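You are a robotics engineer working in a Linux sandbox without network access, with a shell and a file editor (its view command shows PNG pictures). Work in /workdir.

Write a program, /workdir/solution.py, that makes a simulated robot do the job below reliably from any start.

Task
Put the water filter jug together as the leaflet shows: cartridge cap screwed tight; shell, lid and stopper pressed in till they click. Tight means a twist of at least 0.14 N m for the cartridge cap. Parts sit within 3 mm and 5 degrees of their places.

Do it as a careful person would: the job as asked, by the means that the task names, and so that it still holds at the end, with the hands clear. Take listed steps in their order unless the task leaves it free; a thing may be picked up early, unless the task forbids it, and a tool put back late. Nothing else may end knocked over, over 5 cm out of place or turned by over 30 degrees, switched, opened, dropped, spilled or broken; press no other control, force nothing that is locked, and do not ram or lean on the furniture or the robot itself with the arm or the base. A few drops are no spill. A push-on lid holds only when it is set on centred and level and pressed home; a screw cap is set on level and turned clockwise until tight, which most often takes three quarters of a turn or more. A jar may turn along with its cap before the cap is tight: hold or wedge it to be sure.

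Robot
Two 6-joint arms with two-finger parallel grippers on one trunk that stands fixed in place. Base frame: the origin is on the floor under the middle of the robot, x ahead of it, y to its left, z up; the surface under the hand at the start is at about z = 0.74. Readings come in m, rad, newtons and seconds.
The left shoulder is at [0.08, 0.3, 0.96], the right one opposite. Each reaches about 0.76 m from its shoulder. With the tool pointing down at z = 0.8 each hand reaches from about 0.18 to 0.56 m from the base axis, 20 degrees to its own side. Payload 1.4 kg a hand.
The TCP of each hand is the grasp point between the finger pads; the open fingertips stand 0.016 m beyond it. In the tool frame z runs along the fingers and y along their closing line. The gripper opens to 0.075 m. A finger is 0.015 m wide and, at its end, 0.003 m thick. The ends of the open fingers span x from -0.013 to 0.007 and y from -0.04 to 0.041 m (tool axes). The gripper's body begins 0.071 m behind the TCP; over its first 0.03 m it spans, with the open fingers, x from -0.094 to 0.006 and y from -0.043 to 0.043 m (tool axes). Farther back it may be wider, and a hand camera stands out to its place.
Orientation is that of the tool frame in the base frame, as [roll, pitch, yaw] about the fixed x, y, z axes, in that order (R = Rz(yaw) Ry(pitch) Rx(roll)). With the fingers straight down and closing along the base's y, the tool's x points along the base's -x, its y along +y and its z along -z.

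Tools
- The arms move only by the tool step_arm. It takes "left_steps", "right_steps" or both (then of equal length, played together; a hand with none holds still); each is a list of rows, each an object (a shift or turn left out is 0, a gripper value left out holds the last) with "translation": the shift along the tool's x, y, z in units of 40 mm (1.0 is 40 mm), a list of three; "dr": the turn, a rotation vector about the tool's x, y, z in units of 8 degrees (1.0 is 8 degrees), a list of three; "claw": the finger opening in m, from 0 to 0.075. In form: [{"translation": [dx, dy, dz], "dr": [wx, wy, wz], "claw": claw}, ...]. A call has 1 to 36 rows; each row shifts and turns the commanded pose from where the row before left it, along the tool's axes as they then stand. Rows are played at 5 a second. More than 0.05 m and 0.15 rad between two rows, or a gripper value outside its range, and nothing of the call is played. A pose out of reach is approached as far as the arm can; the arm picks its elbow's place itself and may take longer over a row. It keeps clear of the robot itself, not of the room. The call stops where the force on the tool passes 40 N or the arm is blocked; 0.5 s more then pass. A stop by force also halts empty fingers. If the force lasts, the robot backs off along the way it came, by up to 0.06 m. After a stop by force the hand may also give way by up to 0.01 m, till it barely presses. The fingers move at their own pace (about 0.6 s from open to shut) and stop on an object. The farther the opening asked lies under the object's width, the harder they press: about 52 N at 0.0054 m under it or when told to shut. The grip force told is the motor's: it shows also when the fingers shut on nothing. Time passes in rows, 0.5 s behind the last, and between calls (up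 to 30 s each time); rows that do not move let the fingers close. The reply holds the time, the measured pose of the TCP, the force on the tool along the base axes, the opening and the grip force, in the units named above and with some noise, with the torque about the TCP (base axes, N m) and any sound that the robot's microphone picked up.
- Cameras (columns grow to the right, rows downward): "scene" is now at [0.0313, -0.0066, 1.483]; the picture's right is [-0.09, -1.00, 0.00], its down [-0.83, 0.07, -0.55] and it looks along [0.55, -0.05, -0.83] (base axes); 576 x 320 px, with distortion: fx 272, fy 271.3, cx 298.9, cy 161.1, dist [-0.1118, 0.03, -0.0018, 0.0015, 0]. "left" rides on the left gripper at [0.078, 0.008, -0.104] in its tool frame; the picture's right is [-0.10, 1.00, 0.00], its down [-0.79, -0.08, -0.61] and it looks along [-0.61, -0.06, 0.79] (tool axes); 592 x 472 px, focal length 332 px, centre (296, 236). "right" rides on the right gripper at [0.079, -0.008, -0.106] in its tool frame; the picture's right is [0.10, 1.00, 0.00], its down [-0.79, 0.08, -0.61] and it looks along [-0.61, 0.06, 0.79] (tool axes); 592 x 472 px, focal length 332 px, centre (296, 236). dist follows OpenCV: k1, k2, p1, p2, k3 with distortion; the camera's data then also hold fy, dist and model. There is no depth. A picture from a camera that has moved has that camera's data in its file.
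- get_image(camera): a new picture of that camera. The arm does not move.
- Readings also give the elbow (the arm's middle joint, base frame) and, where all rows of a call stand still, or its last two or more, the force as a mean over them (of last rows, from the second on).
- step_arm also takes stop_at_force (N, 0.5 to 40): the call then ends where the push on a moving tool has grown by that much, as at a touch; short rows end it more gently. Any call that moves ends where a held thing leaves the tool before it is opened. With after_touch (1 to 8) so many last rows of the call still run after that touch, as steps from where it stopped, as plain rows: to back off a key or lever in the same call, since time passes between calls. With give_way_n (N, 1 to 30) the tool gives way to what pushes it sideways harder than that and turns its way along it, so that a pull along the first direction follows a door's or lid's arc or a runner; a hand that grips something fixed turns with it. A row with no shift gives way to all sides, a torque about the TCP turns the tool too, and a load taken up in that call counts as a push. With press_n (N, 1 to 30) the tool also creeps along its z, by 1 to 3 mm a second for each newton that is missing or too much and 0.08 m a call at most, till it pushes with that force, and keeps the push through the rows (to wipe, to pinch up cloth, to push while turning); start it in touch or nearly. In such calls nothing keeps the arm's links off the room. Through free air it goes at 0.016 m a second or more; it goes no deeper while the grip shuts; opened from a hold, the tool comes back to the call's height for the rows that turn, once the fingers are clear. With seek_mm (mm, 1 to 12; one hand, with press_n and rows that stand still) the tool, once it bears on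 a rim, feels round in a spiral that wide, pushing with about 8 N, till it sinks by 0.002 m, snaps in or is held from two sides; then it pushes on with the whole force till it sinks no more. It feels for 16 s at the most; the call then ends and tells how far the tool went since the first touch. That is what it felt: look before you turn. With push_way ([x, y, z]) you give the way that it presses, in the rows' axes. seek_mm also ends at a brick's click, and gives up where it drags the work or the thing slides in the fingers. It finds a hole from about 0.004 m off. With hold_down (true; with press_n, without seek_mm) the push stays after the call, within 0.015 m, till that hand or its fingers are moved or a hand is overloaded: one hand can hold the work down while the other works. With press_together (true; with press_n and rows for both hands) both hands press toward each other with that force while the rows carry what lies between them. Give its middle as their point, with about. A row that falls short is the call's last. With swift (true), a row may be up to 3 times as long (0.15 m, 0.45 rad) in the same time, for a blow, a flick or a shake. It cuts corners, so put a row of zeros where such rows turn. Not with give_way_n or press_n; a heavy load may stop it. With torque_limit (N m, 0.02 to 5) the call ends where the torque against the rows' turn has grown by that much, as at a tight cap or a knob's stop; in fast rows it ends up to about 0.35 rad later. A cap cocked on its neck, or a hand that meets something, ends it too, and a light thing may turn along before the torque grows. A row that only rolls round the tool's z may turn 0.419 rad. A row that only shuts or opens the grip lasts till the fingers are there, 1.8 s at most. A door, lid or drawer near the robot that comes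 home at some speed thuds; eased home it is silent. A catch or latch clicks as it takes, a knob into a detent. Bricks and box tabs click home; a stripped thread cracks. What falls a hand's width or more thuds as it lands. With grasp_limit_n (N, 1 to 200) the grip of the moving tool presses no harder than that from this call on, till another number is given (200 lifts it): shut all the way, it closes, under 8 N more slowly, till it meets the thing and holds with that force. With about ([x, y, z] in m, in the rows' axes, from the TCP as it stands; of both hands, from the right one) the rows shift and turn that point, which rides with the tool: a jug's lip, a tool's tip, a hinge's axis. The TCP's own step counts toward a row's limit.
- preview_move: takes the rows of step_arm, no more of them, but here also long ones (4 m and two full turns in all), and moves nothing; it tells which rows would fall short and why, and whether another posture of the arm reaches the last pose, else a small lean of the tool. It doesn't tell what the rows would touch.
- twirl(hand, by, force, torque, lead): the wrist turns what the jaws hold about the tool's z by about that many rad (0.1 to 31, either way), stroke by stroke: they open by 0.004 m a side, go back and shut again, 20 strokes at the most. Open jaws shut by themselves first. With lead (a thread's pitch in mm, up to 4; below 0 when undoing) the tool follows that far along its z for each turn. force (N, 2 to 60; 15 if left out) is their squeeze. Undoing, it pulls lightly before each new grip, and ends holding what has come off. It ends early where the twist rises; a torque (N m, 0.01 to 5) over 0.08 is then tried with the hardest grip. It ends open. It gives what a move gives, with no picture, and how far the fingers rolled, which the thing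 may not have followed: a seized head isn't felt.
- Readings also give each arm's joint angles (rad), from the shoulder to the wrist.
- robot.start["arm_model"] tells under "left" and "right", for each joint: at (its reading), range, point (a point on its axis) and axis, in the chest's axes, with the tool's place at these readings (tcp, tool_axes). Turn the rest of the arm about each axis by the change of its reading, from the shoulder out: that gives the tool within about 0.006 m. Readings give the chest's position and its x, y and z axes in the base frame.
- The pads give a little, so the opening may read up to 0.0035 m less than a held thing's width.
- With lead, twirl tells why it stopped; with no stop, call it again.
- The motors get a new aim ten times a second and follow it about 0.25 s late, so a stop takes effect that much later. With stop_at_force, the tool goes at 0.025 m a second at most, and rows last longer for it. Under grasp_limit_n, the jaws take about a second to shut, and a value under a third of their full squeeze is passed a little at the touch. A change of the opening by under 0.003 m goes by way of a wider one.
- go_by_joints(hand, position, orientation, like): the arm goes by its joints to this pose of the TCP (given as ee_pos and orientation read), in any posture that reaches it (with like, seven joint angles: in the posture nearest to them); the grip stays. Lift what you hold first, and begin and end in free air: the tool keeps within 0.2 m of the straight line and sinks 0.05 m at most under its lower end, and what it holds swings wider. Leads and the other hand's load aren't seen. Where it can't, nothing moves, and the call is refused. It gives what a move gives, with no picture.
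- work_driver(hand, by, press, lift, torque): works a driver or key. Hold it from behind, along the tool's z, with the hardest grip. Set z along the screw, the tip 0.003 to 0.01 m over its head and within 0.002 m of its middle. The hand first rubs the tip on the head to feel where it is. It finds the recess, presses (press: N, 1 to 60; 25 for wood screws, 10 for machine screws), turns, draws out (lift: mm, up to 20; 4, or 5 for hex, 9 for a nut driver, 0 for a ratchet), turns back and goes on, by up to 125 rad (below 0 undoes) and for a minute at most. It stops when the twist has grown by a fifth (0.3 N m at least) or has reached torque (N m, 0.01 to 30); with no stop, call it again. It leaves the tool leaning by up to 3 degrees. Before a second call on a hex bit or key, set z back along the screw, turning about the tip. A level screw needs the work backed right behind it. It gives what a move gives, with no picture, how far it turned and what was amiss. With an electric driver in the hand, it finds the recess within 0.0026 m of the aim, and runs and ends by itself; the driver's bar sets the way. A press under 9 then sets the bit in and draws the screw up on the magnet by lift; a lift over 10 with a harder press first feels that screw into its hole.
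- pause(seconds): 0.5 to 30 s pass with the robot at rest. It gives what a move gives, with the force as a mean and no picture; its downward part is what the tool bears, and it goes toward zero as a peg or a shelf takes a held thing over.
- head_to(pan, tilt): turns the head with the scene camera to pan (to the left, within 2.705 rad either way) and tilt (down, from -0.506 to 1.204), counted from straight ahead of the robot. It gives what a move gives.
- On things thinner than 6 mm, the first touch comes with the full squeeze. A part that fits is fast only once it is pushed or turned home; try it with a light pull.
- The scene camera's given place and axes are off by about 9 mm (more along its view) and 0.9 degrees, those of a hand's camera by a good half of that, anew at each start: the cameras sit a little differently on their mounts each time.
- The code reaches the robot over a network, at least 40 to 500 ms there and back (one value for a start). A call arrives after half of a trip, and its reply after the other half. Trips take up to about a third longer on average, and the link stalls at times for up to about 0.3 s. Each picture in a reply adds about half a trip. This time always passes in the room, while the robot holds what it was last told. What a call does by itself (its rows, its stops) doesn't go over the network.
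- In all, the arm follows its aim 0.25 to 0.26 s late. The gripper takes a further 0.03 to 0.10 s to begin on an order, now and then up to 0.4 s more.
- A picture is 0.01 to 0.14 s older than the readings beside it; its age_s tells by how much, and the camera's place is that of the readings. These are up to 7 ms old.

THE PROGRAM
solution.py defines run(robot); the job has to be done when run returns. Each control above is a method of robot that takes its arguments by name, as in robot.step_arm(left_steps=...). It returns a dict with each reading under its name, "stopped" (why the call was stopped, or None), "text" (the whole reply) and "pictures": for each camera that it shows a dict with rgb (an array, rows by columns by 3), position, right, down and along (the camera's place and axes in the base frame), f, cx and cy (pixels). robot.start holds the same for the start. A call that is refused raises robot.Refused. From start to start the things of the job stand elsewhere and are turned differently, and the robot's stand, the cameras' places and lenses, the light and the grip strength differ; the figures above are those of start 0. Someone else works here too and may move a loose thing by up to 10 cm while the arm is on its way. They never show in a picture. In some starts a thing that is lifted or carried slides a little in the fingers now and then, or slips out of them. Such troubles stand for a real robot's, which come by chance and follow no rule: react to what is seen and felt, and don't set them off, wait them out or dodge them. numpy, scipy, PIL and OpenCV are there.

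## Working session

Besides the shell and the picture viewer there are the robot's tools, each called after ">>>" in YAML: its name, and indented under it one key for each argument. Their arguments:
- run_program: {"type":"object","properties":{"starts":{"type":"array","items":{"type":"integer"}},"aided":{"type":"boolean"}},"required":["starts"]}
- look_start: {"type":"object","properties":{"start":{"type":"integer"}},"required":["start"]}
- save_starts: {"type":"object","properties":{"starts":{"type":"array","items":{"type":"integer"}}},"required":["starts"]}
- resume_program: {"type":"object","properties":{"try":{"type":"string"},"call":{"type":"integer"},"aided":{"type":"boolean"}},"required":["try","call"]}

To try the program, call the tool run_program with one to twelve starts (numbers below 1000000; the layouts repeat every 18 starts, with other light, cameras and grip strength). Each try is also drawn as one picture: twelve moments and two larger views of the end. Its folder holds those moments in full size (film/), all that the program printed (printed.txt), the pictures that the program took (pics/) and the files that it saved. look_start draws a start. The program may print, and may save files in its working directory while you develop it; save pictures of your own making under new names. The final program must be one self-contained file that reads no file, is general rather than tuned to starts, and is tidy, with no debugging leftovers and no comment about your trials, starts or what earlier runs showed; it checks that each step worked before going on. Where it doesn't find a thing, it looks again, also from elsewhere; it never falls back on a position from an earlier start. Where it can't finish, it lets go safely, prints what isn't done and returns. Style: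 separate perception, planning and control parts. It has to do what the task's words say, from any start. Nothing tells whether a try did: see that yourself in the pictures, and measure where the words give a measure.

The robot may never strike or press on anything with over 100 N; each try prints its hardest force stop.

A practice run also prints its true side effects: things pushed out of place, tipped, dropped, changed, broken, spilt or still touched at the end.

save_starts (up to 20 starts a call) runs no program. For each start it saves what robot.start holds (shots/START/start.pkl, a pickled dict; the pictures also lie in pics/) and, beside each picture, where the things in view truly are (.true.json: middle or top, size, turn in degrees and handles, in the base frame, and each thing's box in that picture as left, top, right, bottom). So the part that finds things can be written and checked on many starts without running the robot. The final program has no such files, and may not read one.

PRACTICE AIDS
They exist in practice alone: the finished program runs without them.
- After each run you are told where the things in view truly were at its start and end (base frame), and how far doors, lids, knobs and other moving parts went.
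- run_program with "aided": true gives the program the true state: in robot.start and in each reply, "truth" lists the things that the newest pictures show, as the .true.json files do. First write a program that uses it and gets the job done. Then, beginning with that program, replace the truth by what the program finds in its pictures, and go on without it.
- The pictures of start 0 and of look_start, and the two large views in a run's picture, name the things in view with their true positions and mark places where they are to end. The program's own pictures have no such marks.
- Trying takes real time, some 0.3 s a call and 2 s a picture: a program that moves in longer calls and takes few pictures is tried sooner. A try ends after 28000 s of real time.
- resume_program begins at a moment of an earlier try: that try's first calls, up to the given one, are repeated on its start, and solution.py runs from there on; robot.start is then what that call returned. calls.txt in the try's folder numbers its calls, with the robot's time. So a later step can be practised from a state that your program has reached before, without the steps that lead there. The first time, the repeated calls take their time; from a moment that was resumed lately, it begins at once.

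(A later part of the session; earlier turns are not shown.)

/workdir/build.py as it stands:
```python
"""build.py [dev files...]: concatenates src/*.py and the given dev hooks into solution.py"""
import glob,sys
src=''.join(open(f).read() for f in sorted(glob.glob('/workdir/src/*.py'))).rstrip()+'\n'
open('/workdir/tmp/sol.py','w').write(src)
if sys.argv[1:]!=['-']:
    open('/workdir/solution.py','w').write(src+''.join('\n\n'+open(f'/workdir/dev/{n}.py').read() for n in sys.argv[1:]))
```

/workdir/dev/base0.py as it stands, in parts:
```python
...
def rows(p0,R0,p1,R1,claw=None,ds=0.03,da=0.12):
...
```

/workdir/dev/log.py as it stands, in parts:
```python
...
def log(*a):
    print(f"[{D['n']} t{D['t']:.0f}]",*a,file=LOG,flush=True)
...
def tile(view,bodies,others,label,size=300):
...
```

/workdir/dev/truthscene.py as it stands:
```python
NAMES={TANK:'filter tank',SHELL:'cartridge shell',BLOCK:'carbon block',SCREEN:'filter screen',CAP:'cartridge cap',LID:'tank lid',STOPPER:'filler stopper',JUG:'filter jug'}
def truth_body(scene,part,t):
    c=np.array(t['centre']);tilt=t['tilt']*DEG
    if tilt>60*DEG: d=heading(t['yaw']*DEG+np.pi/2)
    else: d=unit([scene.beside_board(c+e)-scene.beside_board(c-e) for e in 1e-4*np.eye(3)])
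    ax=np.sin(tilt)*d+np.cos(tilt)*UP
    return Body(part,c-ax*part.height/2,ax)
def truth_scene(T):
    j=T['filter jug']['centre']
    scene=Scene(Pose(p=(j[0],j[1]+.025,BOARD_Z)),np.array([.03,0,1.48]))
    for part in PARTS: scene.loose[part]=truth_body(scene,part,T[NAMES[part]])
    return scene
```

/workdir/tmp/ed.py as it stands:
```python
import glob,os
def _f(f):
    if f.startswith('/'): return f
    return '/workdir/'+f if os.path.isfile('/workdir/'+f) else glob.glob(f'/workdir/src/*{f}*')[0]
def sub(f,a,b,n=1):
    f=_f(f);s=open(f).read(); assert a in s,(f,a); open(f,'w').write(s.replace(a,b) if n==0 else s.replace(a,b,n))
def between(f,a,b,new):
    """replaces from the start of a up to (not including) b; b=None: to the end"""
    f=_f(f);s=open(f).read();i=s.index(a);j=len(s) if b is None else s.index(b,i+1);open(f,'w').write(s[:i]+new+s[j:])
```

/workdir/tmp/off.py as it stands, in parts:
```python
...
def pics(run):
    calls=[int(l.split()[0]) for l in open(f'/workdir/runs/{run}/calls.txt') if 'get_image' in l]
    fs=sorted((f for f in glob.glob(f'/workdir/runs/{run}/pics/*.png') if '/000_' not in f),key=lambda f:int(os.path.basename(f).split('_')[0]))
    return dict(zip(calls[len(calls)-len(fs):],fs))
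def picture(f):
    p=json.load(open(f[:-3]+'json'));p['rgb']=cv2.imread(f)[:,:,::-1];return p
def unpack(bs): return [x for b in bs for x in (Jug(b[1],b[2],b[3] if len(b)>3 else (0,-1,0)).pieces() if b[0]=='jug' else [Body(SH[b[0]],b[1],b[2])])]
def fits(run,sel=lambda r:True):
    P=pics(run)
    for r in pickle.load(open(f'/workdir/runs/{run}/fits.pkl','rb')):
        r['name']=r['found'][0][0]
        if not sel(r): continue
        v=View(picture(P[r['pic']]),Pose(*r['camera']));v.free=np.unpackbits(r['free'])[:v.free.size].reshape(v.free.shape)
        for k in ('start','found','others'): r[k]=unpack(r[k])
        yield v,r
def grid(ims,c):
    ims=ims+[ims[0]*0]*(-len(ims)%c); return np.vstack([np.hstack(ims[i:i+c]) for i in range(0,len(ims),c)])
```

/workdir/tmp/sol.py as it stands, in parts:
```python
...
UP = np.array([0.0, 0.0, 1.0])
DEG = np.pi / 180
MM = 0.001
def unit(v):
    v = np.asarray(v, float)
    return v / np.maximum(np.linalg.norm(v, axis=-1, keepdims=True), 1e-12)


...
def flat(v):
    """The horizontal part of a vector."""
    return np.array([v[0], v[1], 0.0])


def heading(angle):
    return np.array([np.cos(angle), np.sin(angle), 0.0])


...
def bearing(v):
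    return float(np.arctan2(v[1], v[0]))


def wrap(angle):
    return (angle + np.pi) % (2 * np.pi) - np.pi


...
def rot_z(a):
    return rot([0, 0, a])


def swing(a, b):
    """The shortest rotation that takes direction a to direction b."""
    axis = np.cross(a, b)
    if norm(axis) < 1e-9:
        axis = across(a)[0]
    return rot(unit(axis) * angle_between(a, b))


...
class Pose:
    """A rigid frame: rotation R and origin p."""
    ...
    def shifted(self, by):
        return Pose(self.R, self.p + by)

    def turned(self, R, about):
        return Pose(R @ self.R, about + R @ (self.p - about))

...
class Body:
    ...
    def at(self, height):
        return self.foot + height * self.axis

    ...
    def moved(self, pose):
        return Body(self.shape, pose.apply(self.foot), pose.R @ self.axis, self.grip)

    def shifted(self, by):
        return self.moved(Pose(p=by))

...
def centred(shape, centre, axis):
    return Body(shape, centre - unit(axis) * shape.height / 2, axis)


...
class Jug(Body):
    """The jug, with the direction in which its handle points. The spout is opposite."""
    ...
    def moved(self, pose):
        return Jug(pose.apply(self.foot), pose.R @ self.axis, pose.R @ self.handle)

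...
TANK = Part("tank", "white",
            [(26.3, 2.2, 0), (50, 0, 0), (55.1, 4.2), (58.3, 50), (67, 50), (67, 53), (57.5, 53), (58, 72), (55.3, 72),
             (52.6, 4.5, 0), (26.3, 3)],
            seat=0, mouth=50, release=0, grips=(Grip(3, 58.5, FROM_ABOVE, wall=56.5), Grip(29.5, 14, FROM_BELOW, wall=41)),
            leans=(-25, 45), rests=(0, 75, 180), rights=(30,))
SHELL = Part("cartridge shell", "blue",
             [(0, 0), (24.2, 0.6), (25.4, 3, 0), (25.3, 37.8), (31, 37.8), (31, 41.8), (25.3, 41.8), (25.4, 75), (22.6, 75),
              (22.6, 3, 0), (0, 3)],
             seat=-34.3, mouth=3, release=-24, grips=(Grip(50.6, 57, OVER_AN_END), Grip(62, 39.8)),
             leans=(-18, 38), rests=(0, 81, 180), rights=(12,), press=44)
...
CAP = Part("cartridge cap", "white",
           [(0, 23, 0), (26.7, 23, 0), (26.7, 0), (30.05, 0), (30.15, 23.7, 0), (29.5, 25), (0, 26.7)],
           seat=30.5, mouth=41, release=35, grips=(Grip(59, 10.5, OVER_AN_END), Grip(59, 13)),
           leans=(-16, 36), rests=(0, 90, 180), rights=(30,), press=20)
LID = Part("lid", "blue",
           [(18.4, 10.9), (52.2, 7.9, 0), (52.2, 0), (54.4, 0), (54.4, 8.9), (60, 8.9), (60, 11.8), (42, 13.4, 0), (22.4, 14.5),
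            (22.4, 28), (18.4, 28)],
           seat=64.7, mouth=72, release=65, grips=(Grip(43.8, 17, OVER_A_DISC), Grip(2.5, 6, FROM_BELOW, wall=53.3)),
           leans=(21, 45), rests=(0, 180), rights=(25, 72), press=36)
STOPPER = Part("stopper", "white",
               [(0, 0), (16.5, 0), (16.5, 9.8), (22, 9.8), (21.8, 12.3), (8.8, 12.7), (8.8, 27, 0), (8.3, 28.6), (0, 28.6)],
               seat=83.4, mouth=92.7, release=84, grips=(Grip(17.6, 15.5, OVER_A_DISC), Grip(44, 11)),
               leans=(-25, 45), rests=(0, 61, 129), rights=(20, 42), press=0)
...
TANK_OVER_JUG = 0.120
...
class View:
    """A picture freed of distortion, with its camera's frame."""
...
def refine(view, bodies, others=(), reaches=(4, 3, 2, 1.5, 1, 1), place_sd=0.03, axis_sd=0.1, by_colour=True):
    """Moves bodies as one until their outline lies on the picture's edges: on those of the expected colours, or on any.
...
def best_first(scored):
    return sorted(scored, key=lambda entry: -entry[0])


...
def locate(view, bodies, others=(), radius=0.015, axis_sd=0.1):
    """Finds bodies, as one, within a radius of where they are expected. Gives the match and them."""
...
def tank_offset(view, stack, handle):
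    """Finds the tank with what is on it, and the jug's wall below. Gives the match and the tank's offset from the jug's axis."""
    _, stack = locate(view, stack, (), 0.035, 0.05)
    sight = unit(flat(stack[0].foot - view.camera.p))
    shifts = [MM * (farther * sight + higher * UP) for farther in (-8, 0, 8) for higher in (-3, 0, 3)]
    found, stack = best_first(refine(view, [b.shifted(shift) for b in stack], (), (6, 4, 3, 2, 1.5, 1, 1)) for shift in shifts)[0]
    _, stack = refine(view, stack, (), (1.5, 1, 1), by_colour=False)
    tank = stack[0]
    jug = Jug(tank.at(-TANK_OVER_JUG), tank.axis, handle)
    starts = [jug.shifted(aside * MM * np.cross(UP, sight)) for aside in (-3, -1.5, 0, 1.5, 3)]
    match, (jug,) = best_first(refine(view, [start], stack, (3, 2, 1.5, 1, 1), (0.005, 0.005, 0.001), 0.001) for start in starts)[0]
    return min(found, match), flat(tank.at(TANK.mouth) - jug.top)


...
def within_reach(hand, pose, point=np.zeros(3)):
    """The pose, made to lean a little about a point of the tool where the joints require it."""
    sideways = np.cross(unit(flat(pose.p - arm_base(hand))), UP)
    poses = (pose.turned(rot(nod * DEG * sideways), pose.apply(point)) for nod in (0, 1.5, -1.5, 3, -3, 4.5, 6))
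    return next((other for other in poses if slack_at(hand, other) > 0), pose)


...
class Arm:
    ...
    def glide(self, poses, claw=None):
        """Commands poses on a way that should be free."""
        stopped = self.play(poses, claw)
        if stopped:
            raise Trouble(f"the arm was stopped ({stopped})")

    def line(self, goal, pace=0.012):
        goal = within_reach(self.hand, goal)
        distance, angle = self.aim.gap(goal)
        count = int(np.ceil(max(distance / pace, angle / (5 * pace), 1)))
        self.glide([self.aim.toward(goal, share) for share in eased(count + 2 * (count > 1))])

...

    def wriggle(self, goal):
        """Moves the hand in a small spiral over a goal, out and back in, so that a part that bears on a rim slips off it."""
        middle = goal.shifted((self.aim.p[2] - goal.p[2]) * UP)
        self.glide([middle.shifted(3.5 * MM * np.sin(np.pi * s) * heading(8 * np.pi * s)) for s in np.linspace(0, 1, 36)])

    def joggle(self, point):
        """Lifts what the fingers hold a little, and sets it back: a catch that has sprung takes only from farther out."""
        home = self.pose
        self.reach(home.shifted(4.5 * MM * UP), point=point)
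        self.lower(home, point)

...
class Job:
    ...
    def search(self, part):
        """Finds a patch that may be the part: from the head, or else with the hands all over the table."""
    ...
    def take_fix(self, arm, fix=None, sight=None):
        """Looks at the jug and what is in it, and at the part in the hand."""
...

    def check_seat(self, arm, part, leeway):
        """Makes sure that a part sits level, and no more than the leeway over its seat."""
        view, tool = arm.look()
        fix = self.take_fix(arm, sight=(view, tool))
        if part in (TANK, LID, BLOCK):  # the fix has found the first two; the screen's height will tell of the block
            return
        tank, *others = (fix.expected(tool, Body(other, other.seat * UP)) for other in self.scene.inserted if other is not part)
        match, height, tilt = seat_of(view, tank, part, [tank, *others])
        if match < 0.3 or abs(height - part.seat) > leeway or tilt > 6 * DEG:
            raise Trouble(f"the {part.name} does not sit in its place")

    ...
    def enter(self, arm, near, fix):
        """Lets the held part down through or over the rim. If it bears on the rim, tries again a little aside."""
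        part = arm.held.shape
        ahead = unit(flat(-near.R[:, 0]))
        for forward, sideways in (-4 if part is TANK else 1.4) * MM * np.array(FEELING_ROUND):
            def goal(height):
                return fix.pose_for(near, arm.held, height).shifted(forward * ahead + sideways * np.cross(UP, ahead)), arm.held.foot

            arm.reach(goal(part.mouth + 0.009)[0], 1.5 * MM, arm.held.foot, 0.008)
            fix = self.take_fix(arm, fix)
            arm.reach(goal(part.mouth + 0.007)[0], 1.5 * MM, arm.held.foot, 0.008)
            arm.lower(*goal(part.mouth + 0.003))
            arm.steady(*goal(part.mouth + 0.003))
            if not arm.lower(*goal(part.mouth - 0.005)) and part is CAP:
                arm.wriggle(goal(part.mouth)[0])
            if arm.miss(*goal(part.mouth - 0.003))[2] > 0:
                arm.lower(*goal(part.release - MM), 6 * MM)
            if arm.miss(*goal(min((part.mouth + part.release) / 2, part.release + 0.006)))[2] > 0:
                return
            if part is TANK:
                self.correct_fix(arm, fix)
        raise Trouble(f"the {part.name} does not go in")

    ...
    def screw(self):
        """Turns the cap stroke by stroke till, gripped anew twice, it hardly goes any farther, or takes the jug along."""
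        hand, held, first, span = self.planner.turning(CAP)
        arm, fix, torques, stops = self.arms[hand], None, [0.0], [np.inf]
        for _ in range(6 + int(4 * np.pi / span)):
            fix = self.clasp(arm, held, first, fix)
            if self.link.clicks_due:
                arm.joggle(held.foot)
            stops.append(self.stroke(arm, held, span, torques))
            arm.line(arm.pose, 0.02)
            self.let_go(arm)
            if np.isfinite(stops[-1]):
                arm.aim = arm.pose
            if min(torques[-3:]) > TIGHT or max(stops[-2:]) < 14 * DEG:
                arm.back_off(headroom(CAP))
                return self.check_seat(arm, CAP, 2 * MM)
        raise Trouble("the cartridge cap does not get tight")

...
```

```bash
cd /workdir; ./lg 032_start138 250 520 'screw|twist|TRUTH|TROUBLE|clasp' | sed -e 's/| carbon block[^|]*| screen[^|]*//' -e 's/cartridge //g' | cut -c1-150 | head -70
```

```text
[268 t365] TRUTH jug [494.4 -12.5] -91.0 | tank [0.6 -2.5 0 ] y-88 t0 | cap [0.6 -2.5 34.7] y-104 t0
[268 t365] screw
[268 t365] clasp right cap c[2.7 0 14.7] ax[-32.9 -0 ] tilt145.0 
[270 t368] TRUTH jug [494.4 -12.5] -91.0 | tank [0.6 -2.5 0 ] y-88 t0 | cap [0.6 -2.5 34.7] y-104 t0
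[274 t373] TRUTH jug [494.4 -12.5] -91.0 | tank [0.6 -2.5 0 ] y-88 t0 | cap [0.6 -2.5 34.7] y-104 t0
[284 t386] twist 20:8 20:9 20:6
[287 t390] clasp right cap c[2.7 0 14.7] ax[-32.9 -0 ] tilt145.0 
[289 t395] TRUTH jug [494.4 -12.5] -91.0 | tank [-1.4 -3.5 0 ] y-88 t0 | cap [-1.4 -3.5 34.7] y-164 t0
[302 t411] twist 20:9 20:12 20:4
[305 t415] clasp right cap c[2.7 0 14.7] ax[-32.9 -0 ] tilt145.0 
[307 t420] TRUTH jug [492.4 -14.5] -91.0 | tank [-2.4 -2.5 0 ] y-88 t0 | cap [-2.4 -2.5 33.7] y136 t0
[318 t433] twist 20:7 20:8 20:6
[321 t437] clasp right cap c[2.7 0 14.7] ax[-32.9 -0 ] tilt145.0 
[324 t443] TRUTH jug [489.4 -16.5] -91.0 | tank [-2.4 -2.5 0 ] y-88 t0 | cap [-2.4 -2.5 33.7] y75 t0
[336 t458] twist 20:7 20:10 20:12
[339 t462] clasp right cap c[2.7 0 14.7] ax[-32.9 -0 ] tilt145.0 
[341 t467] TRUTH jug [487.4 -17.5] -91.0 | tank [-2.4 -1.5 0 ] y-87 t0 | cap [-2.4 -1.5 32.7] y15 t0
[352 t480] twist 20:7 21:3 20:8
[355 t485] clasp right cap c[2.7 0 14.7] ax[-32.9 -0 ] tilt145.0 
[357 t489] TRUTH jug [486.4 -17.5] -91.0 | tank [-2.4 -1.5 0 ] y-87 t0 | cap [-2.4 -1.5 32.7] y-45 t0
[366 t502] twist 20:10 20:2 20:7
[369 t506] clasp right cap c[2.7 0 14.7] ax[-32.9 -0 ] tilt145.0 
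[371 t510] TRUTH jug [484.9 -18.5] -92.0 | tank [-2.9 -1.5 0 ] y-87 t0 | cap [-2.9 -1.5 31.7] y-106 t0
[384 t527] twist 20:7 20:6 20:9
[387 t531] clasp right cap c[2.7 0 14.7] ax[-32.9 -0 ] tilt145.0 
[389 t536] TRUTH jug [481.9 -20.5] -92.0 | tank [-2.9 -0.5 0 ] y-87 t0 | cap [-2.9 -0.5 31.7] y-166 t0
[400 t550] twist 20:4 20:4 20:11
[403 t555] clasp right cap c[2.7 0 14.7] ax[-32.9 -0 ] tilt145.0 
[406 t560] TRUTH jug [479.9 -21.5] -92.0 | tank [-2.9 -0.5 0 ] y-87 t0 | cap [-2.9 -0.5 30.7] y132 t0
[420 t579] twist 20:7 20:16 19:10
[423 t583] clasp right cap c[2.7 0 14.7] ax[-32.9 -0 ] tilt145.0 
[426 t588] TRUTH jug [474.6 -24.6] -96.0 | tank [-2.6 -0.4 0 ] y-91 t0 | cap [-2.6 -0.4 30.7] y72 t0
[433 t598] twist 8:STOP
[436 t601] clasp right cap c[2.7 0 14.7] ax[-32.9 -0 ] tilt145.0 
[440 t605] TRUTH jug [470.9 -28.2] -104.0 | tank [-2.9 0.2 0 ] y-96 t0 | cap [-3.9 0.2 30.7] y64 t0
[446 t613] twist 7:STOP
[451 t618] TROUBLE in check_seat : the jug is not where it was
[460 t639] TRUTH jug [466.8 -28.1] -111.0 | tank [-2.8 -1.9 0 ] y-102 t0 | cap [-2.8 -1.9 30.7] y56 t0
[460 t639] screw
[460 t639] clasp right cap c[2 0 14.9] ax[-28.6 -0 ] tilt150.0 
[462 t648] TRUTH jug [466.8 -28.1] -111.0 | tank [-2.8 -1.9 0 ] y-102 t0 | cap [-2.8 -1.9 30.7] y56 t0
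[467 t654] TRUTH jug [466.8 -28.1] -111.0 | tank [-2.8 -1.9 0 ] y-102 t0 | cap [-2.8 -1.9 30.7] y56 t0
[471 t660] twist 9:STOP
[474 t663] clasp right cap c[2 0 14.9] ax[-28.6 -0 ] tilt150.0 
[476 t665] TRUTH jug [463.9 -31.6] -119.0 | tank [-2.9 -0.4 0 ] y-109 t0 | cap [-2.9 -0.4 30.7] y47 t0
[486 t677] twist 8:STOP
[491 t681] TRUTH jug [460.7 -34.4] -127.0 | tank [-2.7 0.4 0 ] y-115 t0 | cap [-2.7 0.4 30.7] y39 t0
[509 t716] TRUTH jug [460.7 -34.4] -127.0 | tank [-2.7 0.4 0 ] y-115 t0 | lid [-1.7 0.4 91 ] y-147 t1
[514 t721] TRUTH jug [460.7 -34.4] -127.0 | tank [-2.7 0.4 0 ] y-115 t0 | lid [-3.7 -0.6 80 ] y-147 t0
```

```bash
cd /workdir/tmp; cat > d26.py <<'EOF'
import re,glob,sys
from sol import *
num=lambda s:np.array([float(x) for x in s.split()])
pts=[];rows=[]
for d in sorted(glob.glob('/workdir/runs/0*_start*')):
    if d.split('/')[-1][:3] not in ('018','019','020','022','029','032'): continue
    L=open(d+'/log.txt').read().split('\n');seen=set()
    for i,l in enumerate(L):
        if 'TRUTH' in l and 'tank [' in l:
            yaw=float(re.search(r'jug \[(.*?)\] (\S+)',l).group(2));t=num(re.search(r'tank \[(.*?)\]',l).group(1))
            if abs(t[2])<1 and tuple(t) not in seen: seen.add(tuple(t));pts.append(rot_z(-yaw*DEG)@t)
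            if 'OFFSET' in L[i-1]:
                g=re.findall(r'\[(.*?)\]',L[i-1]);m=float(L[i-1].split('OFFSET')[1].split()[0]);o=num(g[1]);s=bearing(num(g[2]));n=heading(s+np.pi/2)
                rows.append((wrap(s-yaw*DEG)/DEG,m,o@n,t@n,int(d.split('start')[1]),int(L[i-1][1:].split()[0])))
pts=np.array(pts);A=np.array(rows);np.save('offs.npy',A)
im=np.full((500,1200,3),255,np.uint8)
for r in (1,2,3,4): cv2.circle(im,(250,250),50*r,(200,200,200),1)
for p in pts: cv2.circle(im,tuple((250+50*p[:2]+np.random.randn(2)*3).astype(int)),2,(0,0,0),-1)
for y in range(-3,4): cv2.line(im,(520,250+60*y),(1200,250+60*y),(200,200,200) if y else (0,0,0))
for a in A: cv2.circle(im,(int(860+1.8*a[0]),int(250-60*(a[2]-a[3]))),3,(0,150,0) if a[1]>.33 else (0,0,255),-1)
cv2.imwrite('v1.png',im)
for lo,hi in ((-180,-150),(-150,-90),(-90,-15),(-15,15),(15,90),(90,150),(150,180)):
    B=A[(A[:,0]>lo)&(A[:,0]<=hi)&(A[:,1]>.33)]
    if len(B): print(lo,hi,len(B),np.round([(B[:,2]-B[:,3]).mean(),(B[:,2]-B[:,3]).std()],2))
EOF
python d26.py; cd ..; ./lg 032_start144 255 360 'FIX|TRUTH|wriggle' | sed -e 's/| cartridge shell[^|]*| carbon block[^|]*| screen[^|]*//' | cut -c1-150 | head -24
```

```text
-180 -150 33 [-0.08  0.5 ]
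-15 15 47 [0.04 0.48]
15 90 142 [0.33 0.5 ]
90 150 233 [0.42 0.7 ]
150 180 11 [-0.12  0.37]
[262 t389] FIX [446.8 86.5 878.2] [-1.3 1.3] held foot [-1.1 3.1 94 ] tilt 2.2 | in hand [5.6 -0 27.6] lean 19.6 side 0.0
[262 t389] TRUTH jug [442 89.5] -90.0 | tank [3 -1.5 0 ] y164 t0 | cap [2 1.5 93.6] y94 t3
[266 t394] FIX [446.3 85.4 878.6] [-1.3 1.4] held foot [0.2 2.2 51.1] tilt 0.8 | in hand [6 -0.1 27.2] lean 19.9 side 0.2
[266 t394] TRUTH jug [442 89.5] -90.0 | tank [3 -1.5 0 ] y164 t0 | cap [3 0.5 50.6] y95 t1
[281 t414] wriggle [0.5 1 -0.2]
[283 t416] FIX [446.4 85.4 878.6] [-1.3 1.4] held foot [1.4 0.5 48.6] tilt 0.4 | in hand [6 -0.1 27.2] lean 19.9 side 0.2
[283 t416] TRUTH jug [442 89.5] -90.0 | tank [3 -1.5 0 ] y164 t0 | cap [4 -1.5 48.6] y95 t1
[296 t434] wriggle [0.3 0.9 -0.2]
[298 t436] FIX [446.6 85.8 878.3] [-1.2 1.4] held foot [0.5 0.4 48.8] tilt 0.2 | in hand [6 -0 27.3] lean 20.1 side 0.1
[298 t436] TRUTH jug [442 89.5] -90.0 | tank [3 -1.5 0 ] y164 t0 | cap [4 -0.5 48.6] y95 t1
[311 t454] wriggle [1 0.4 0.2]
[313 t456] FIX [446.3 84.6 878.5] [-1.2 1.4] held foot [0 0.8 49.4] tilt 0.3 | in hand [6 -0.1 27.3] lean 20.1 side 0.2
[313 t456] TRUTH jug [442 89.5] -90.0 | tank [3 -1.5 0 ] y164 t0 | cap [3 -0.5 48.6] y95 t1
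[323 t472] wriggle [0.8 0 -0.1]
[325 t474] FIX [446.8 85.9 878.5] [-1.3 1.4] held foot [1 -2.3 50.7] tilt 0.3 | in hand [6.3 -0.1 27 ] lean 20.3 side 0.2
[325 t474] TRUTH jug [442 89.5] -90.0 | tank [4 -1.5 0 ] y164 t0 | cap [4 -3.5 50.6] y95 t1
[338 t493] wriggle [0.2 -0.3 0.1]
[341 t495] FIX [446.7 85.4 878.5] [-1.3 1.4] held foot [-0.4 1 51 ] tilt 0.4 | in hand [6.2 -0.1 27 ] lean 20.4 side 0.3
[341 t495] TRUTH jug [443 89.5] -90.0 | tank [3 -1.5 0 ] y164 t0 | cap [2 -0.5 50.6] y95 t1
```

View /workdir/tmp/v1.png

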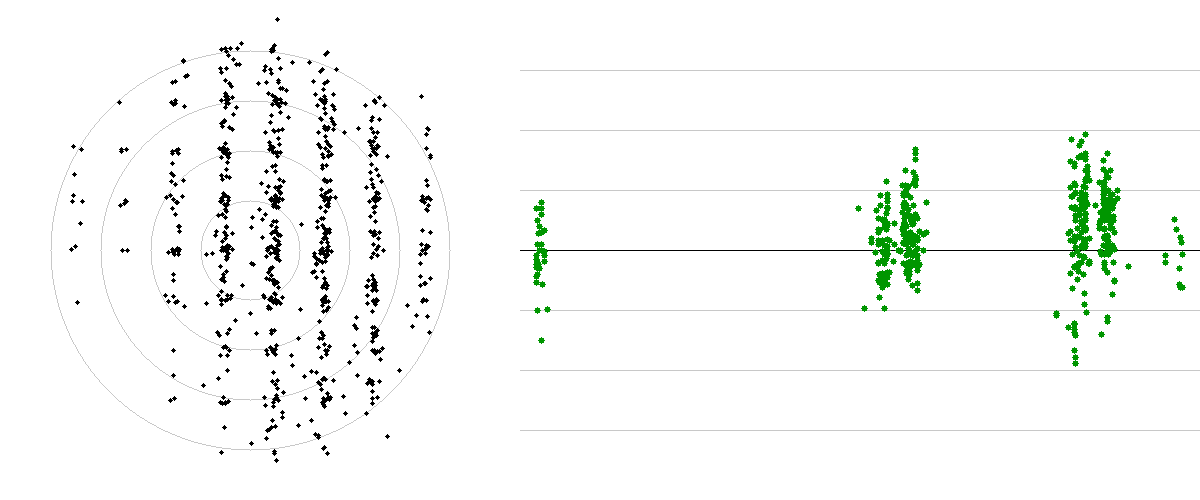

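```bash
cd /workdir/tmp; cat off.py; grep -l tank_offset *.py
```

```text
import sys,json,pickle,glob,time,os; sys.path.insert(0,'/workdir/tmp')
from sol import *
import sol
np.set_printoptions(precision=1,suppress=True,linewidth=170)
SH={s.name:s for s in (JUG,*PARTS)}
src=open('/workdir/dev/log.py').read(); exec(src[src.index('def tile'):src.index('def keep')]); exec(src[src.index('def mm'):src.index('_call=')])
def pics(run):
    calls=[int(l.split()[0]) for l in open(f'/workdir/runs/{run}/calls.txt') if 'get_image' in l]
    fs=sorted((f for f in glob.glob(f'/workdir/runs/{run}/pics/*.png') if '/000_' not in f),key=lambda f:int(os.path.basename(f).split('_')[0]))
    return dict(zip(calls[len(calls)-len(fs):],fs))
def picture(f):
    p=json.load(open(f[:-3]+'json'));p['rgb']=cv2.imread(f)[:,:,::-1];return p
def unpack(bs): return [x for b in bs for x in (Jug(b[1],b[2],b[3] if len(b)>3 else (0,-1,0)).pieces() if b[0]=='jug' else [Body(SH[b[0]],b[1],b[2])])]
def fits(run,sel=lambda r:True):
    P=pics(run)
    for r in pickle.load(open(f'/workdir/runs/{run}/fits.pkl','rb')):
        r['name']=r['found'][0][0]
        if not sel(r): continue
        v=View(picture(P[r['pic']]),Pose(*r['camera']));v.free=np.unpackbits(r['free'])[:v.free.size].reshape(v.free.shape)
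        for k in ('start','found','others'): r[k]=unpack(r[k])
        yield v,r
def grid(ims,c):
    ims=ims+[ims[0]*0]*(-len(ims)%c); return np.vstack([np.hstack(ims[i:i+c]) for i in range(0,len(ims),c)])
b3.py
d11.py
mock.py
sol.py
```

```bash
cd /workdir/tmp; cat > d27.py <<'EOF'
from off import *
import re
cv2.setNumThreads(1)
num=lambda s:np.array([float(x) for x in s.split()])
def cases(run):
    L=open(f'/workdir/runs/{run}/log.txt').read().split('\n');T={}
    for i,l in enumerate(L):
        if 'OFFSET' in l and 'tank [' in L[i+1]: T[int(l[1:].split()[0])]=num(re.search(r'tank \[(.*?)\]',L[i+1]).group(1))*MM
    out=[]
    for v,r in fits(run,lambda r:r['label']=='offset'):
        if r['pic'] not in T: continue
        stack=r['others'];view=v
        _, stack = locate(view, stack, (), 0.035, 0.05)
        sight = unit(flat(stack[0].foot - view.camera.p))
        shifts = [MM * (farther * sight + higher * UP) for farther in (-8, 0, 8) for higher in (-3, 0, 3)]
        found, stack = best_first(refine(view, [b.shifted(shift) for b in stack], (), (6, 4, 3, 2, 1.5, 1, 1)) for shift in shifts)[0]
        _, stack = refine(view, stack, (), (1.5, 1, 1), by_colour=False)
        out.append(dict(run=run,pic=r['pic'],file=pics(run)[r['pic']],camera=r['camera'],free=r['free'],stack=[(b.shape.name,b.foot,b.axis) for b in stack],handle=r['found'][0].handle,true=T[r['pic']],found=found))
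    return out
if __name__=='__main__':
    from multiprocessing import Pool
    runs=[d.split('/')[-1] for d in sorted(glob.glob('/workdir/runs/0*_start*')) if d.split('/')[-1][:3] in ('019','020','022','029','032')]
    with Pool(2) as p: R=sum(p.map(cases,runs),[])
    pickle.dump(R,open('offcases.pkl','wb'));print(len(R))
EOF
time OMP_NUM_THREADS=1 python d27.py
cat > d28.py <<'EOF'
from off import *
cv2.setNumThreads(1)
R=pickle.load(open('offcases.pkl','rb'))
def load(c):
    v=View(picture(c['file']),Pose(*c['camera']));v.free=np.unpackbits(c['free'])[:v.free.size].reshape(v.free.shape);return v,unpack(c['stack'])
def base(view,stack,handle,asd=0.001):
    tank=stack[0];sight=unit(flat(tank.foot-view.camera.p))
    jug = Jug(tank.at(-TANK_OVER_JUG), tank.axis, handle)
    starts = [jug.shifted(aside * MM * np.cross(UP, sight)) for aside in (-3, -1.5, 0, 1.5, 3)]
    match, (jug,) = best_first(refine(view, [start], stack, (3, 2, 1.5, 1, 1), (0.005, 0.005, 0.001), asd) for start in starts)[0]
    return match,jug
if __name__=='__main__':
    rows=[]
    for c in R:
        v,st=load(c);s=bearing(st[0].foot-v.camera.p);n=heading(s+np.pi/2);m,j=base(v,st,c['handle'])
        rows.append((wrap(s-bearing(c['handle']))/DEG,(st[0].at(TANK.mouth)-j.top-c['true'])@n/MM,m,j))
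    order=sorted(range(len(R)),key=lambda i:rows[i][1]);ims=[];used=set()
    for seq in (order,order[::-1]):
        k=0
        for i in seq:
            if R[i]['run'] in used: continue
            used.add(R[i]['run']);v,st=load(R[i]);ims.append(tile(v,[rows[i][3],st[0]],st[1:],f"{R[i]['run'][9:]} {rows[i][0]:.0f} e{rows[i][1]:.1f} m{rows[i][2]:.2f}",500));k+=1
            if k==3: break
    cv2.imwrite('v1.png',grid(ims,3))
EOF
time OMP_NUM_THREADS=1 python d28.py
```

```text
414
real	4m29.873s
user	8m29.891s
sys	0m0.826s

real	0m26.145s
user	0m25.723s
sys	0m0.399s
```

View /workdir/tmp/v1.png

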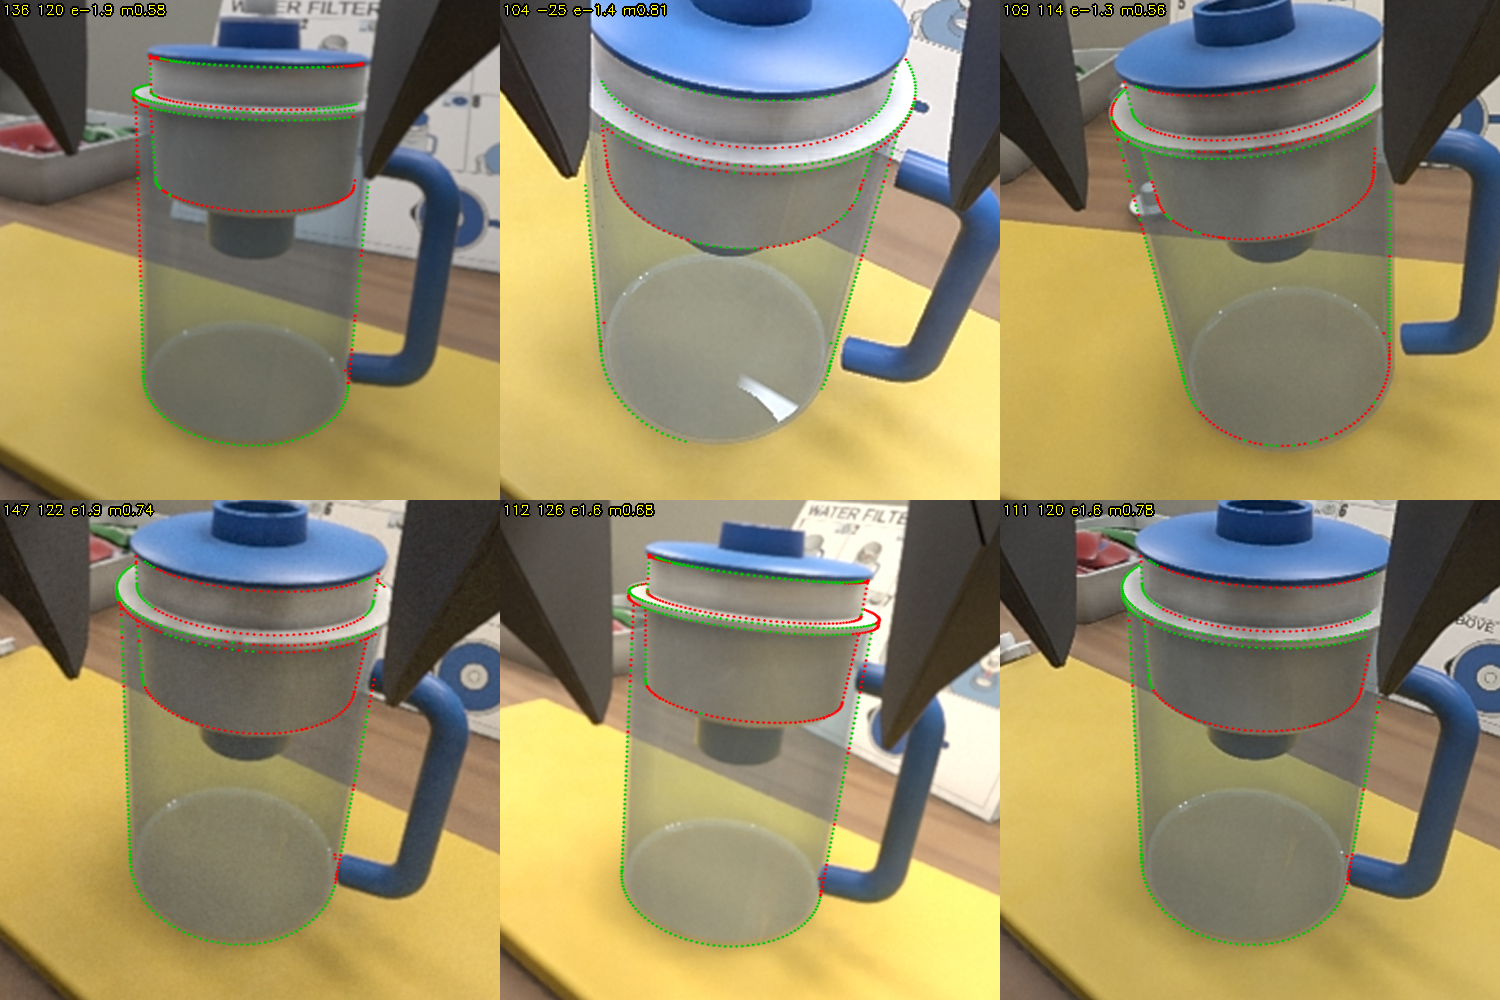

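```bash
cd /workdir/tmp; cat > d29.py <<'EOF'
from d28 import *
def one(c):
    v,st=load(c);s=bearing(st[0].foot-v.camera.p);n=heading(s+np.pi/2);out=[]
    def err(st,j): out.append((st[0].at(TANK.mouth)-j.top-c['true'])@n/MM)
    m,j=base(v,st,c['handle']);err(st,j)
    m2,j2=base(v,st,c['handle'],0.02);err(st,j2)
    st2=[b.moved(Pose().turned(swing(st[0].axis,j2.axis),st[0].top)) for b in st]
    _,st2=refine(v,st2,(),(1.5,1,1),axis_sd=0.0002,by_colour=False);err(st2,j2)
    _,st3=refine(v,st2,(),(1.5,1,1),axis_sd=0.0002);err(st3,j2)
    lid=[b for b in st2 if b.shape in (LID,STOPPER)];rest=[b for b in st2 if b not in lid]
    _,l=refine(v,lid,rest,(2,1.5,1,1),axis_sd=0.0002,by_colour=False);err([st2[0].shifted(l[0].foot-lid[0].foot)],j2)
    _,l=refine(v,st2[:1],st2[1:],(2,1.5,1,1),axis_sd=0.0002,by_colour=False);err(l,j2)
    up=[b for b in st2 if b.shape is not SHELL]
    _,l=refine(v,up,(),(2,1.5,1,1),axis_sd=0.0002,by_colour=False);err(l,j2)
    return [wrap(s-bearing(c['handle']))/DEG,min(m,c['found']),*out]
def report(A):
    for name,sel in (('side',(np.abs(A[:,0])>90)&(np.abs(A[:,0])<150)),('along',(np.abs(A[:,0])<90)|(np.abs(A[:,0])>150))):
        B=A[sel&(A[:,1]>.33),2:];print(name,len(B));np.set_printoptions(precision=2)
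        print(' mean',B.mean(0));print(' sd  ',B.std(0));print(' min ',B.min(0));print(' max ',B.max(0))
if __name__=='__main__':
    from multiprocessing import Pool
    with Pool(2) as p: A=np.array(p.map(one,R))
    report(A)
EOF
time OMP_NUM_THREADS=1 python d29.py
```

```text
side 205
 mean [0.43 0.36 0.35 0.44 0.62 0.29 0.36]
 sd   [0.61 0.54 0.54 0.57 0.83 0.5  0.55]
 min  [-1.92 -1.2  -1.19 -1.2  -1.44 -1.07 -1.58]
 max  [1.9  1.63 1.64 1.79 3.02 1.54 1.7 ]
along 209
 mean [ 0.16  0.12  0.14  0.16 -0.04 -0.    0.08]
 sd   [0.52 0.48 0.5  0.52 0.71 0.44 0.49]
 min  [-1.36 -1.21 -1.71 -1.76 -2.44 -1.11 -1.88]
 max  [1.47 1.34 1.44 1.44 2.14 1.16 1.25]
real	0m51.452s
user	1m39.669s
sys	0m1.814s
```

```bash
cd /workdir/tmp; cat > e_o.py <<'EOF'
from ed import *
sub('30_','''    tank = stack[0]
    jug = Jug(tank.at(-TANK_OVER_JUG), tank.axis, handle)''','''    jug = Jug(stack[0].at(-TANK_OVER_JUG), stack[0].axis, handle)''')
sub('30_','''(0.005, 0.005, 0.001), 0.001) for start in starts)[0]
''','''(0.005, 0.005, 0.001), 0.02) for start in starts)[0]
    _, (tank,) = refine(view, [centred(TANK, stack[0].centre, jug.axis)], stack[1:], (2, 1.5, 1, 1), axis_sd=2e-4, by_colour=False)
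''')
sub('70_','''    def check_seat(self, arm, part, leeway):''','''    def check_seat(self, arm, part, leeway, fix=None):''')
sub('70_','fix = self.take_fix(arm, sight=(view, tool))','fix = self.take_fix(arm, fix, (view, tool))')
sub('70_','return self.check_seat(arm, CAP, 2 * MM)','return self.check_seat(arm, CAP, 2 * MM, fix)')
between('60_','    def wriggle(self, goal):','    def joggle','''    def wriggle(self, middle):
        """Commands a small level spiral, out and back in, so that a part that bears on a rim slips off it."""
        self.glide([middle.shifted(3.5 * MM * np.sin(np.pi * s) * heading(8 * np.pi * s)) for s in np.linspace(0, 1, 36)])

''')
sub('70_','arm.wriggle(goal(part.mouth)[0])','arm.wriggle(within_reach(arm.hand, *goal(part.mouth - 0.005)))')
EOF
python e_o.py; cd ..; python build.py truthscene log; cd tmp; cat > d30.py <<'EOF'
from d29 import *
def one(c):
    v,st=load(c);s=bearing(st[0].foot-v.camera.p);n=heading(s+np.pi/2)
    m,j=base(v,st,c['handle'],0.02)
    _,(t,)=refine(v,[centred(TANK,st[0].centre,j.axis)],st[1:],(2,1.5,1,1),axis_sd=2e-4,by_colour=False)
    return [wrap(s-bearing(c['handle']))/DEG,m,(t.at(TANK.mouth)-j.top-c['true'])@n/MM]
if __name__=='__main__':
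    from multiprocessing import Pool
    with Pool(2) as p: A=np.array(p.map(one,R))
    report(A)
EOF
OMP_NUM_THREADS=1 python d30.py; cd ..; ./lg 032_start143 1 800 'centre_tank|OFFSET|clasp.* lid' | cut -c1-120;  ./lg 032_start143 500 800 'TRUTH' | cut -c1-70
```

```text
side 205
 mean [0.29]
 sd   [0.49]
 min  [-1.06]
 max  [1.54]
along 209
 mean [-0.]
 sd   [0.44]
 min  [-1.1]
 max  [1.16]
[548 t761] centre_tank lid
[551 t772] OFFSET 0.50 [-3.5 0.4 0 ] sight [0.7 0.6 -0.3]
[554 t783] OFFSET 0.51 [-2.8 -0.3 0 ] sight [0.4 -0.9 -0.3]
[554 t783] clasp left lid c[6 0 19.4] ax[-32.9 -0 ] tilt145.0 
[573 t812] OFFSET 0.51 [-0.4 -1.5 0 ] sight [0.7 0.6 -0.3]
[576 t823] OFFSET 0.51 [0.1 -1.9 0 ] sight [0.4 -0.9 -0.3]
[576 t823] clasp left lid c[6 0 19.4] ax[-32.9 -0 ] tilt145.0 
[603 t858] OFFSET 0.49 [-1.1 -1.2 0 ] sight [0.7 0.6 -0.3]
[606 t869] OFFSET 0.51 [-1.1 -0.6 0 ] sight [0.4 -0.9 -0.3]
[606 t869] clasp left lid c[6 0 19.4] ax[-32.9 -0 ] tilt145.0 
[629 t901] OFFSET 0.50 [-1.5 -0.6 0 ] sight [0.7 0.6 -0.3]
[632 t912] OFFSET 0.50 [-1.5 0.5 0 ] sight [0.4 -0.9 -0.3]
[677 t967] centre_tank stopper
[680 t980] OFFSET 0.51 [-1.3 -0.5 0 ] sight [0.7 0.6 -0.3]
[683 t992] OFFSET 0.54 [-1 -0.9 0 ] sight [0.4 -0.9 -0.3]
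[502 t701] TRUTH jug [443 41.3] -97.0 | tank [-3 -0.3 0 ] y-101 t0 | c
[519 t733] TRUTH jug [443 41.3] -97.0 | tank [-3 -0.3 0 ] y-101 t0 | l
[523 t739] TRUTH jug [443 41.3] -97.0 | tank [-3 -0.3 0 ] y-101 t0 | l
[548 t761] TRUTH jug [443 41.3] -97.0 | tank [-3 -1.3 0 ] y-101 t0 | l
[551 t772] TRUTH jug [443 41.3] -97.0 | tank [-3 -1.3 0 ] y-101 t0 | l
[554 t783] TRUTH jug [443 41.3] -97.0 | tank [-3 -1.3 0 ] y-101 t0 | l
[556 t787] TRUTH jug [443 41.3] -97.0 | tank [-3 -1.3 0 ] y-101 t0 | l
[561 t792] TRUTH jug [443 41.3] -97.0 | tank [-3 -1.3 0 ] y-101 t0 | l
[573 t812] TRUTH jug [444 41.3] -97.0 | tank [-1 -2.3 0 ] y-102 t0 | l
[576 t823] TRUTH jug [444 41.3] -97.0 | tank [-1 -2.3 0 ] y-102 t0 | l
[578 t827] TRUTH jug [444 41.3] -97.0 | tank [-1 -2.3 0 ] y-102 t0 | l
[583 t832] TRUTH jug [444 41.3] -97.0 | tank [-1 -2.3 0 ] y-102 t0 | l
[603 t858] TRUTH jug [444 41.3] -97.0 | tank [-2 -2.3 0 ] y-102 t0 | l
[606 t869] TRUTH jug [444 41.3] -97.0 | tank [-2 -2.3 0 ] y-102 t0 | l
[608 t873] TRUTH jug [444 41.3] -97.0 | tank [-2 -2.3 0 ] y-102 t0 | l
[612 t877] TRUTH jug [444 41.3] -97.0 | tank [-2 -2.3 0 ] y-102 t0 | l
[629 t901] TRUTH jug [444 41.3] -97.0 | tank [-2 -1.3 0 ] y-102 t0 | l
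[632 t912] TRUTH jug [444 41.3] -97.0 | tank [-2 -1.3 0 ] y-102 t0 | l
[651 t944] TRUTH jug [444 41.3] -97.0 | tank [-2 -1.3 0 ] y-102 t0 | s
[654 t948] TRUTH jug [444 41.3] -97.0 | tank [-2 -1.3 0 ] y-102 t0 | s
[677 t967] TRUTH jug [444 41.3] -97.0 | tank [-2 -1.3 0 ] y-102 t0 | s
[680 t980] TRUTH jug [444 41.3] -97.0 | tank [-2 -1.3 0 ] y-102 t0 | s
[683 t992] TRUTH jug [444 41.3] -97.0 | tank [-2 -1.3 0 ] y-102 t0 | s
```

```bash
cd /workdir; for d in runs/0*; do [ -f $d/log.txt ] && awk -v d=$d '/\] fetch /{p=$0} /TROUBLE.*(held thing|not in the hand)/{split(p,a,"fetch "); print d, a[2], substr($0,1,75)}' $d/log.txt; done; ls -d runs/0* | wc -l
```

```text
runs/008_start10 tank [27 t41] TROUBLE in take : the tank is not in the hand
runs/010_start21 cartridge shell [93 t132] TROUBLE in take : the arm was stopped (stopped in row 6 (right ha
runs/010_start27 tank [48 t75] TROUBLE in insert : the arm was stopped (stopped in row 11 (left h
runs/018_start21 carbon block [142 t188] TROUBLE in insert : the arm was stopped (stopped in row 12 (righ
runs/018_start74 lid [489 t721] TROUBLE in insert : the arm was stopped (stopped in row 10 (left
runs/019_start79 tank [39 t69] TROUBLE in insert : the arm was stopped (stopped in row 9 (left ha
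runs/019_start83 tank [37 t64] TROUBLE in insert : the arm was stopped (stopped in row 7 (left ha
runs/019_start87 carbon block [147 t227] TROUBLE in put_down : the arm was stopped (stopped in row 8 (rig
runs/020_start102 carbon block [143 t207] TROUBLE in insert : the arm was stopped (stopped in row 8 (right
runs/020_start102 carbon block [196 t292] TROUBLE in insert : the arm was stopped (stopped in row 8 (right
runs/020_start103 carbon block [231 t299] TROUBLE in take : the arm was stopped (stopped in row 6 (right h
runs/020_start107 carbon block [177 t276] TROUBLE in take : the arm was stopped (stopped in row 6 (right h
runs/022_start119 tank [37 t68] TROUBLE in insert : the arm was stopped (stopped in row 9 (left ha
runs/029_start133 lid [722 t1282] TROUBLE in take : the arm was stopped (stopped in row 6 (left h
runs/032_start143 tank [34 t57] TROUBLE in take : the tank is not in the hand
135
```

```bash
cd /workdir; python build.py truthscene log; cd tmp; OMP_NUM_THREADS=1 timeout 550 python mock.py 3 2>&1 | tail -5
```

```text
3: calls 526 sim 808 wall 7 cpu 7
```

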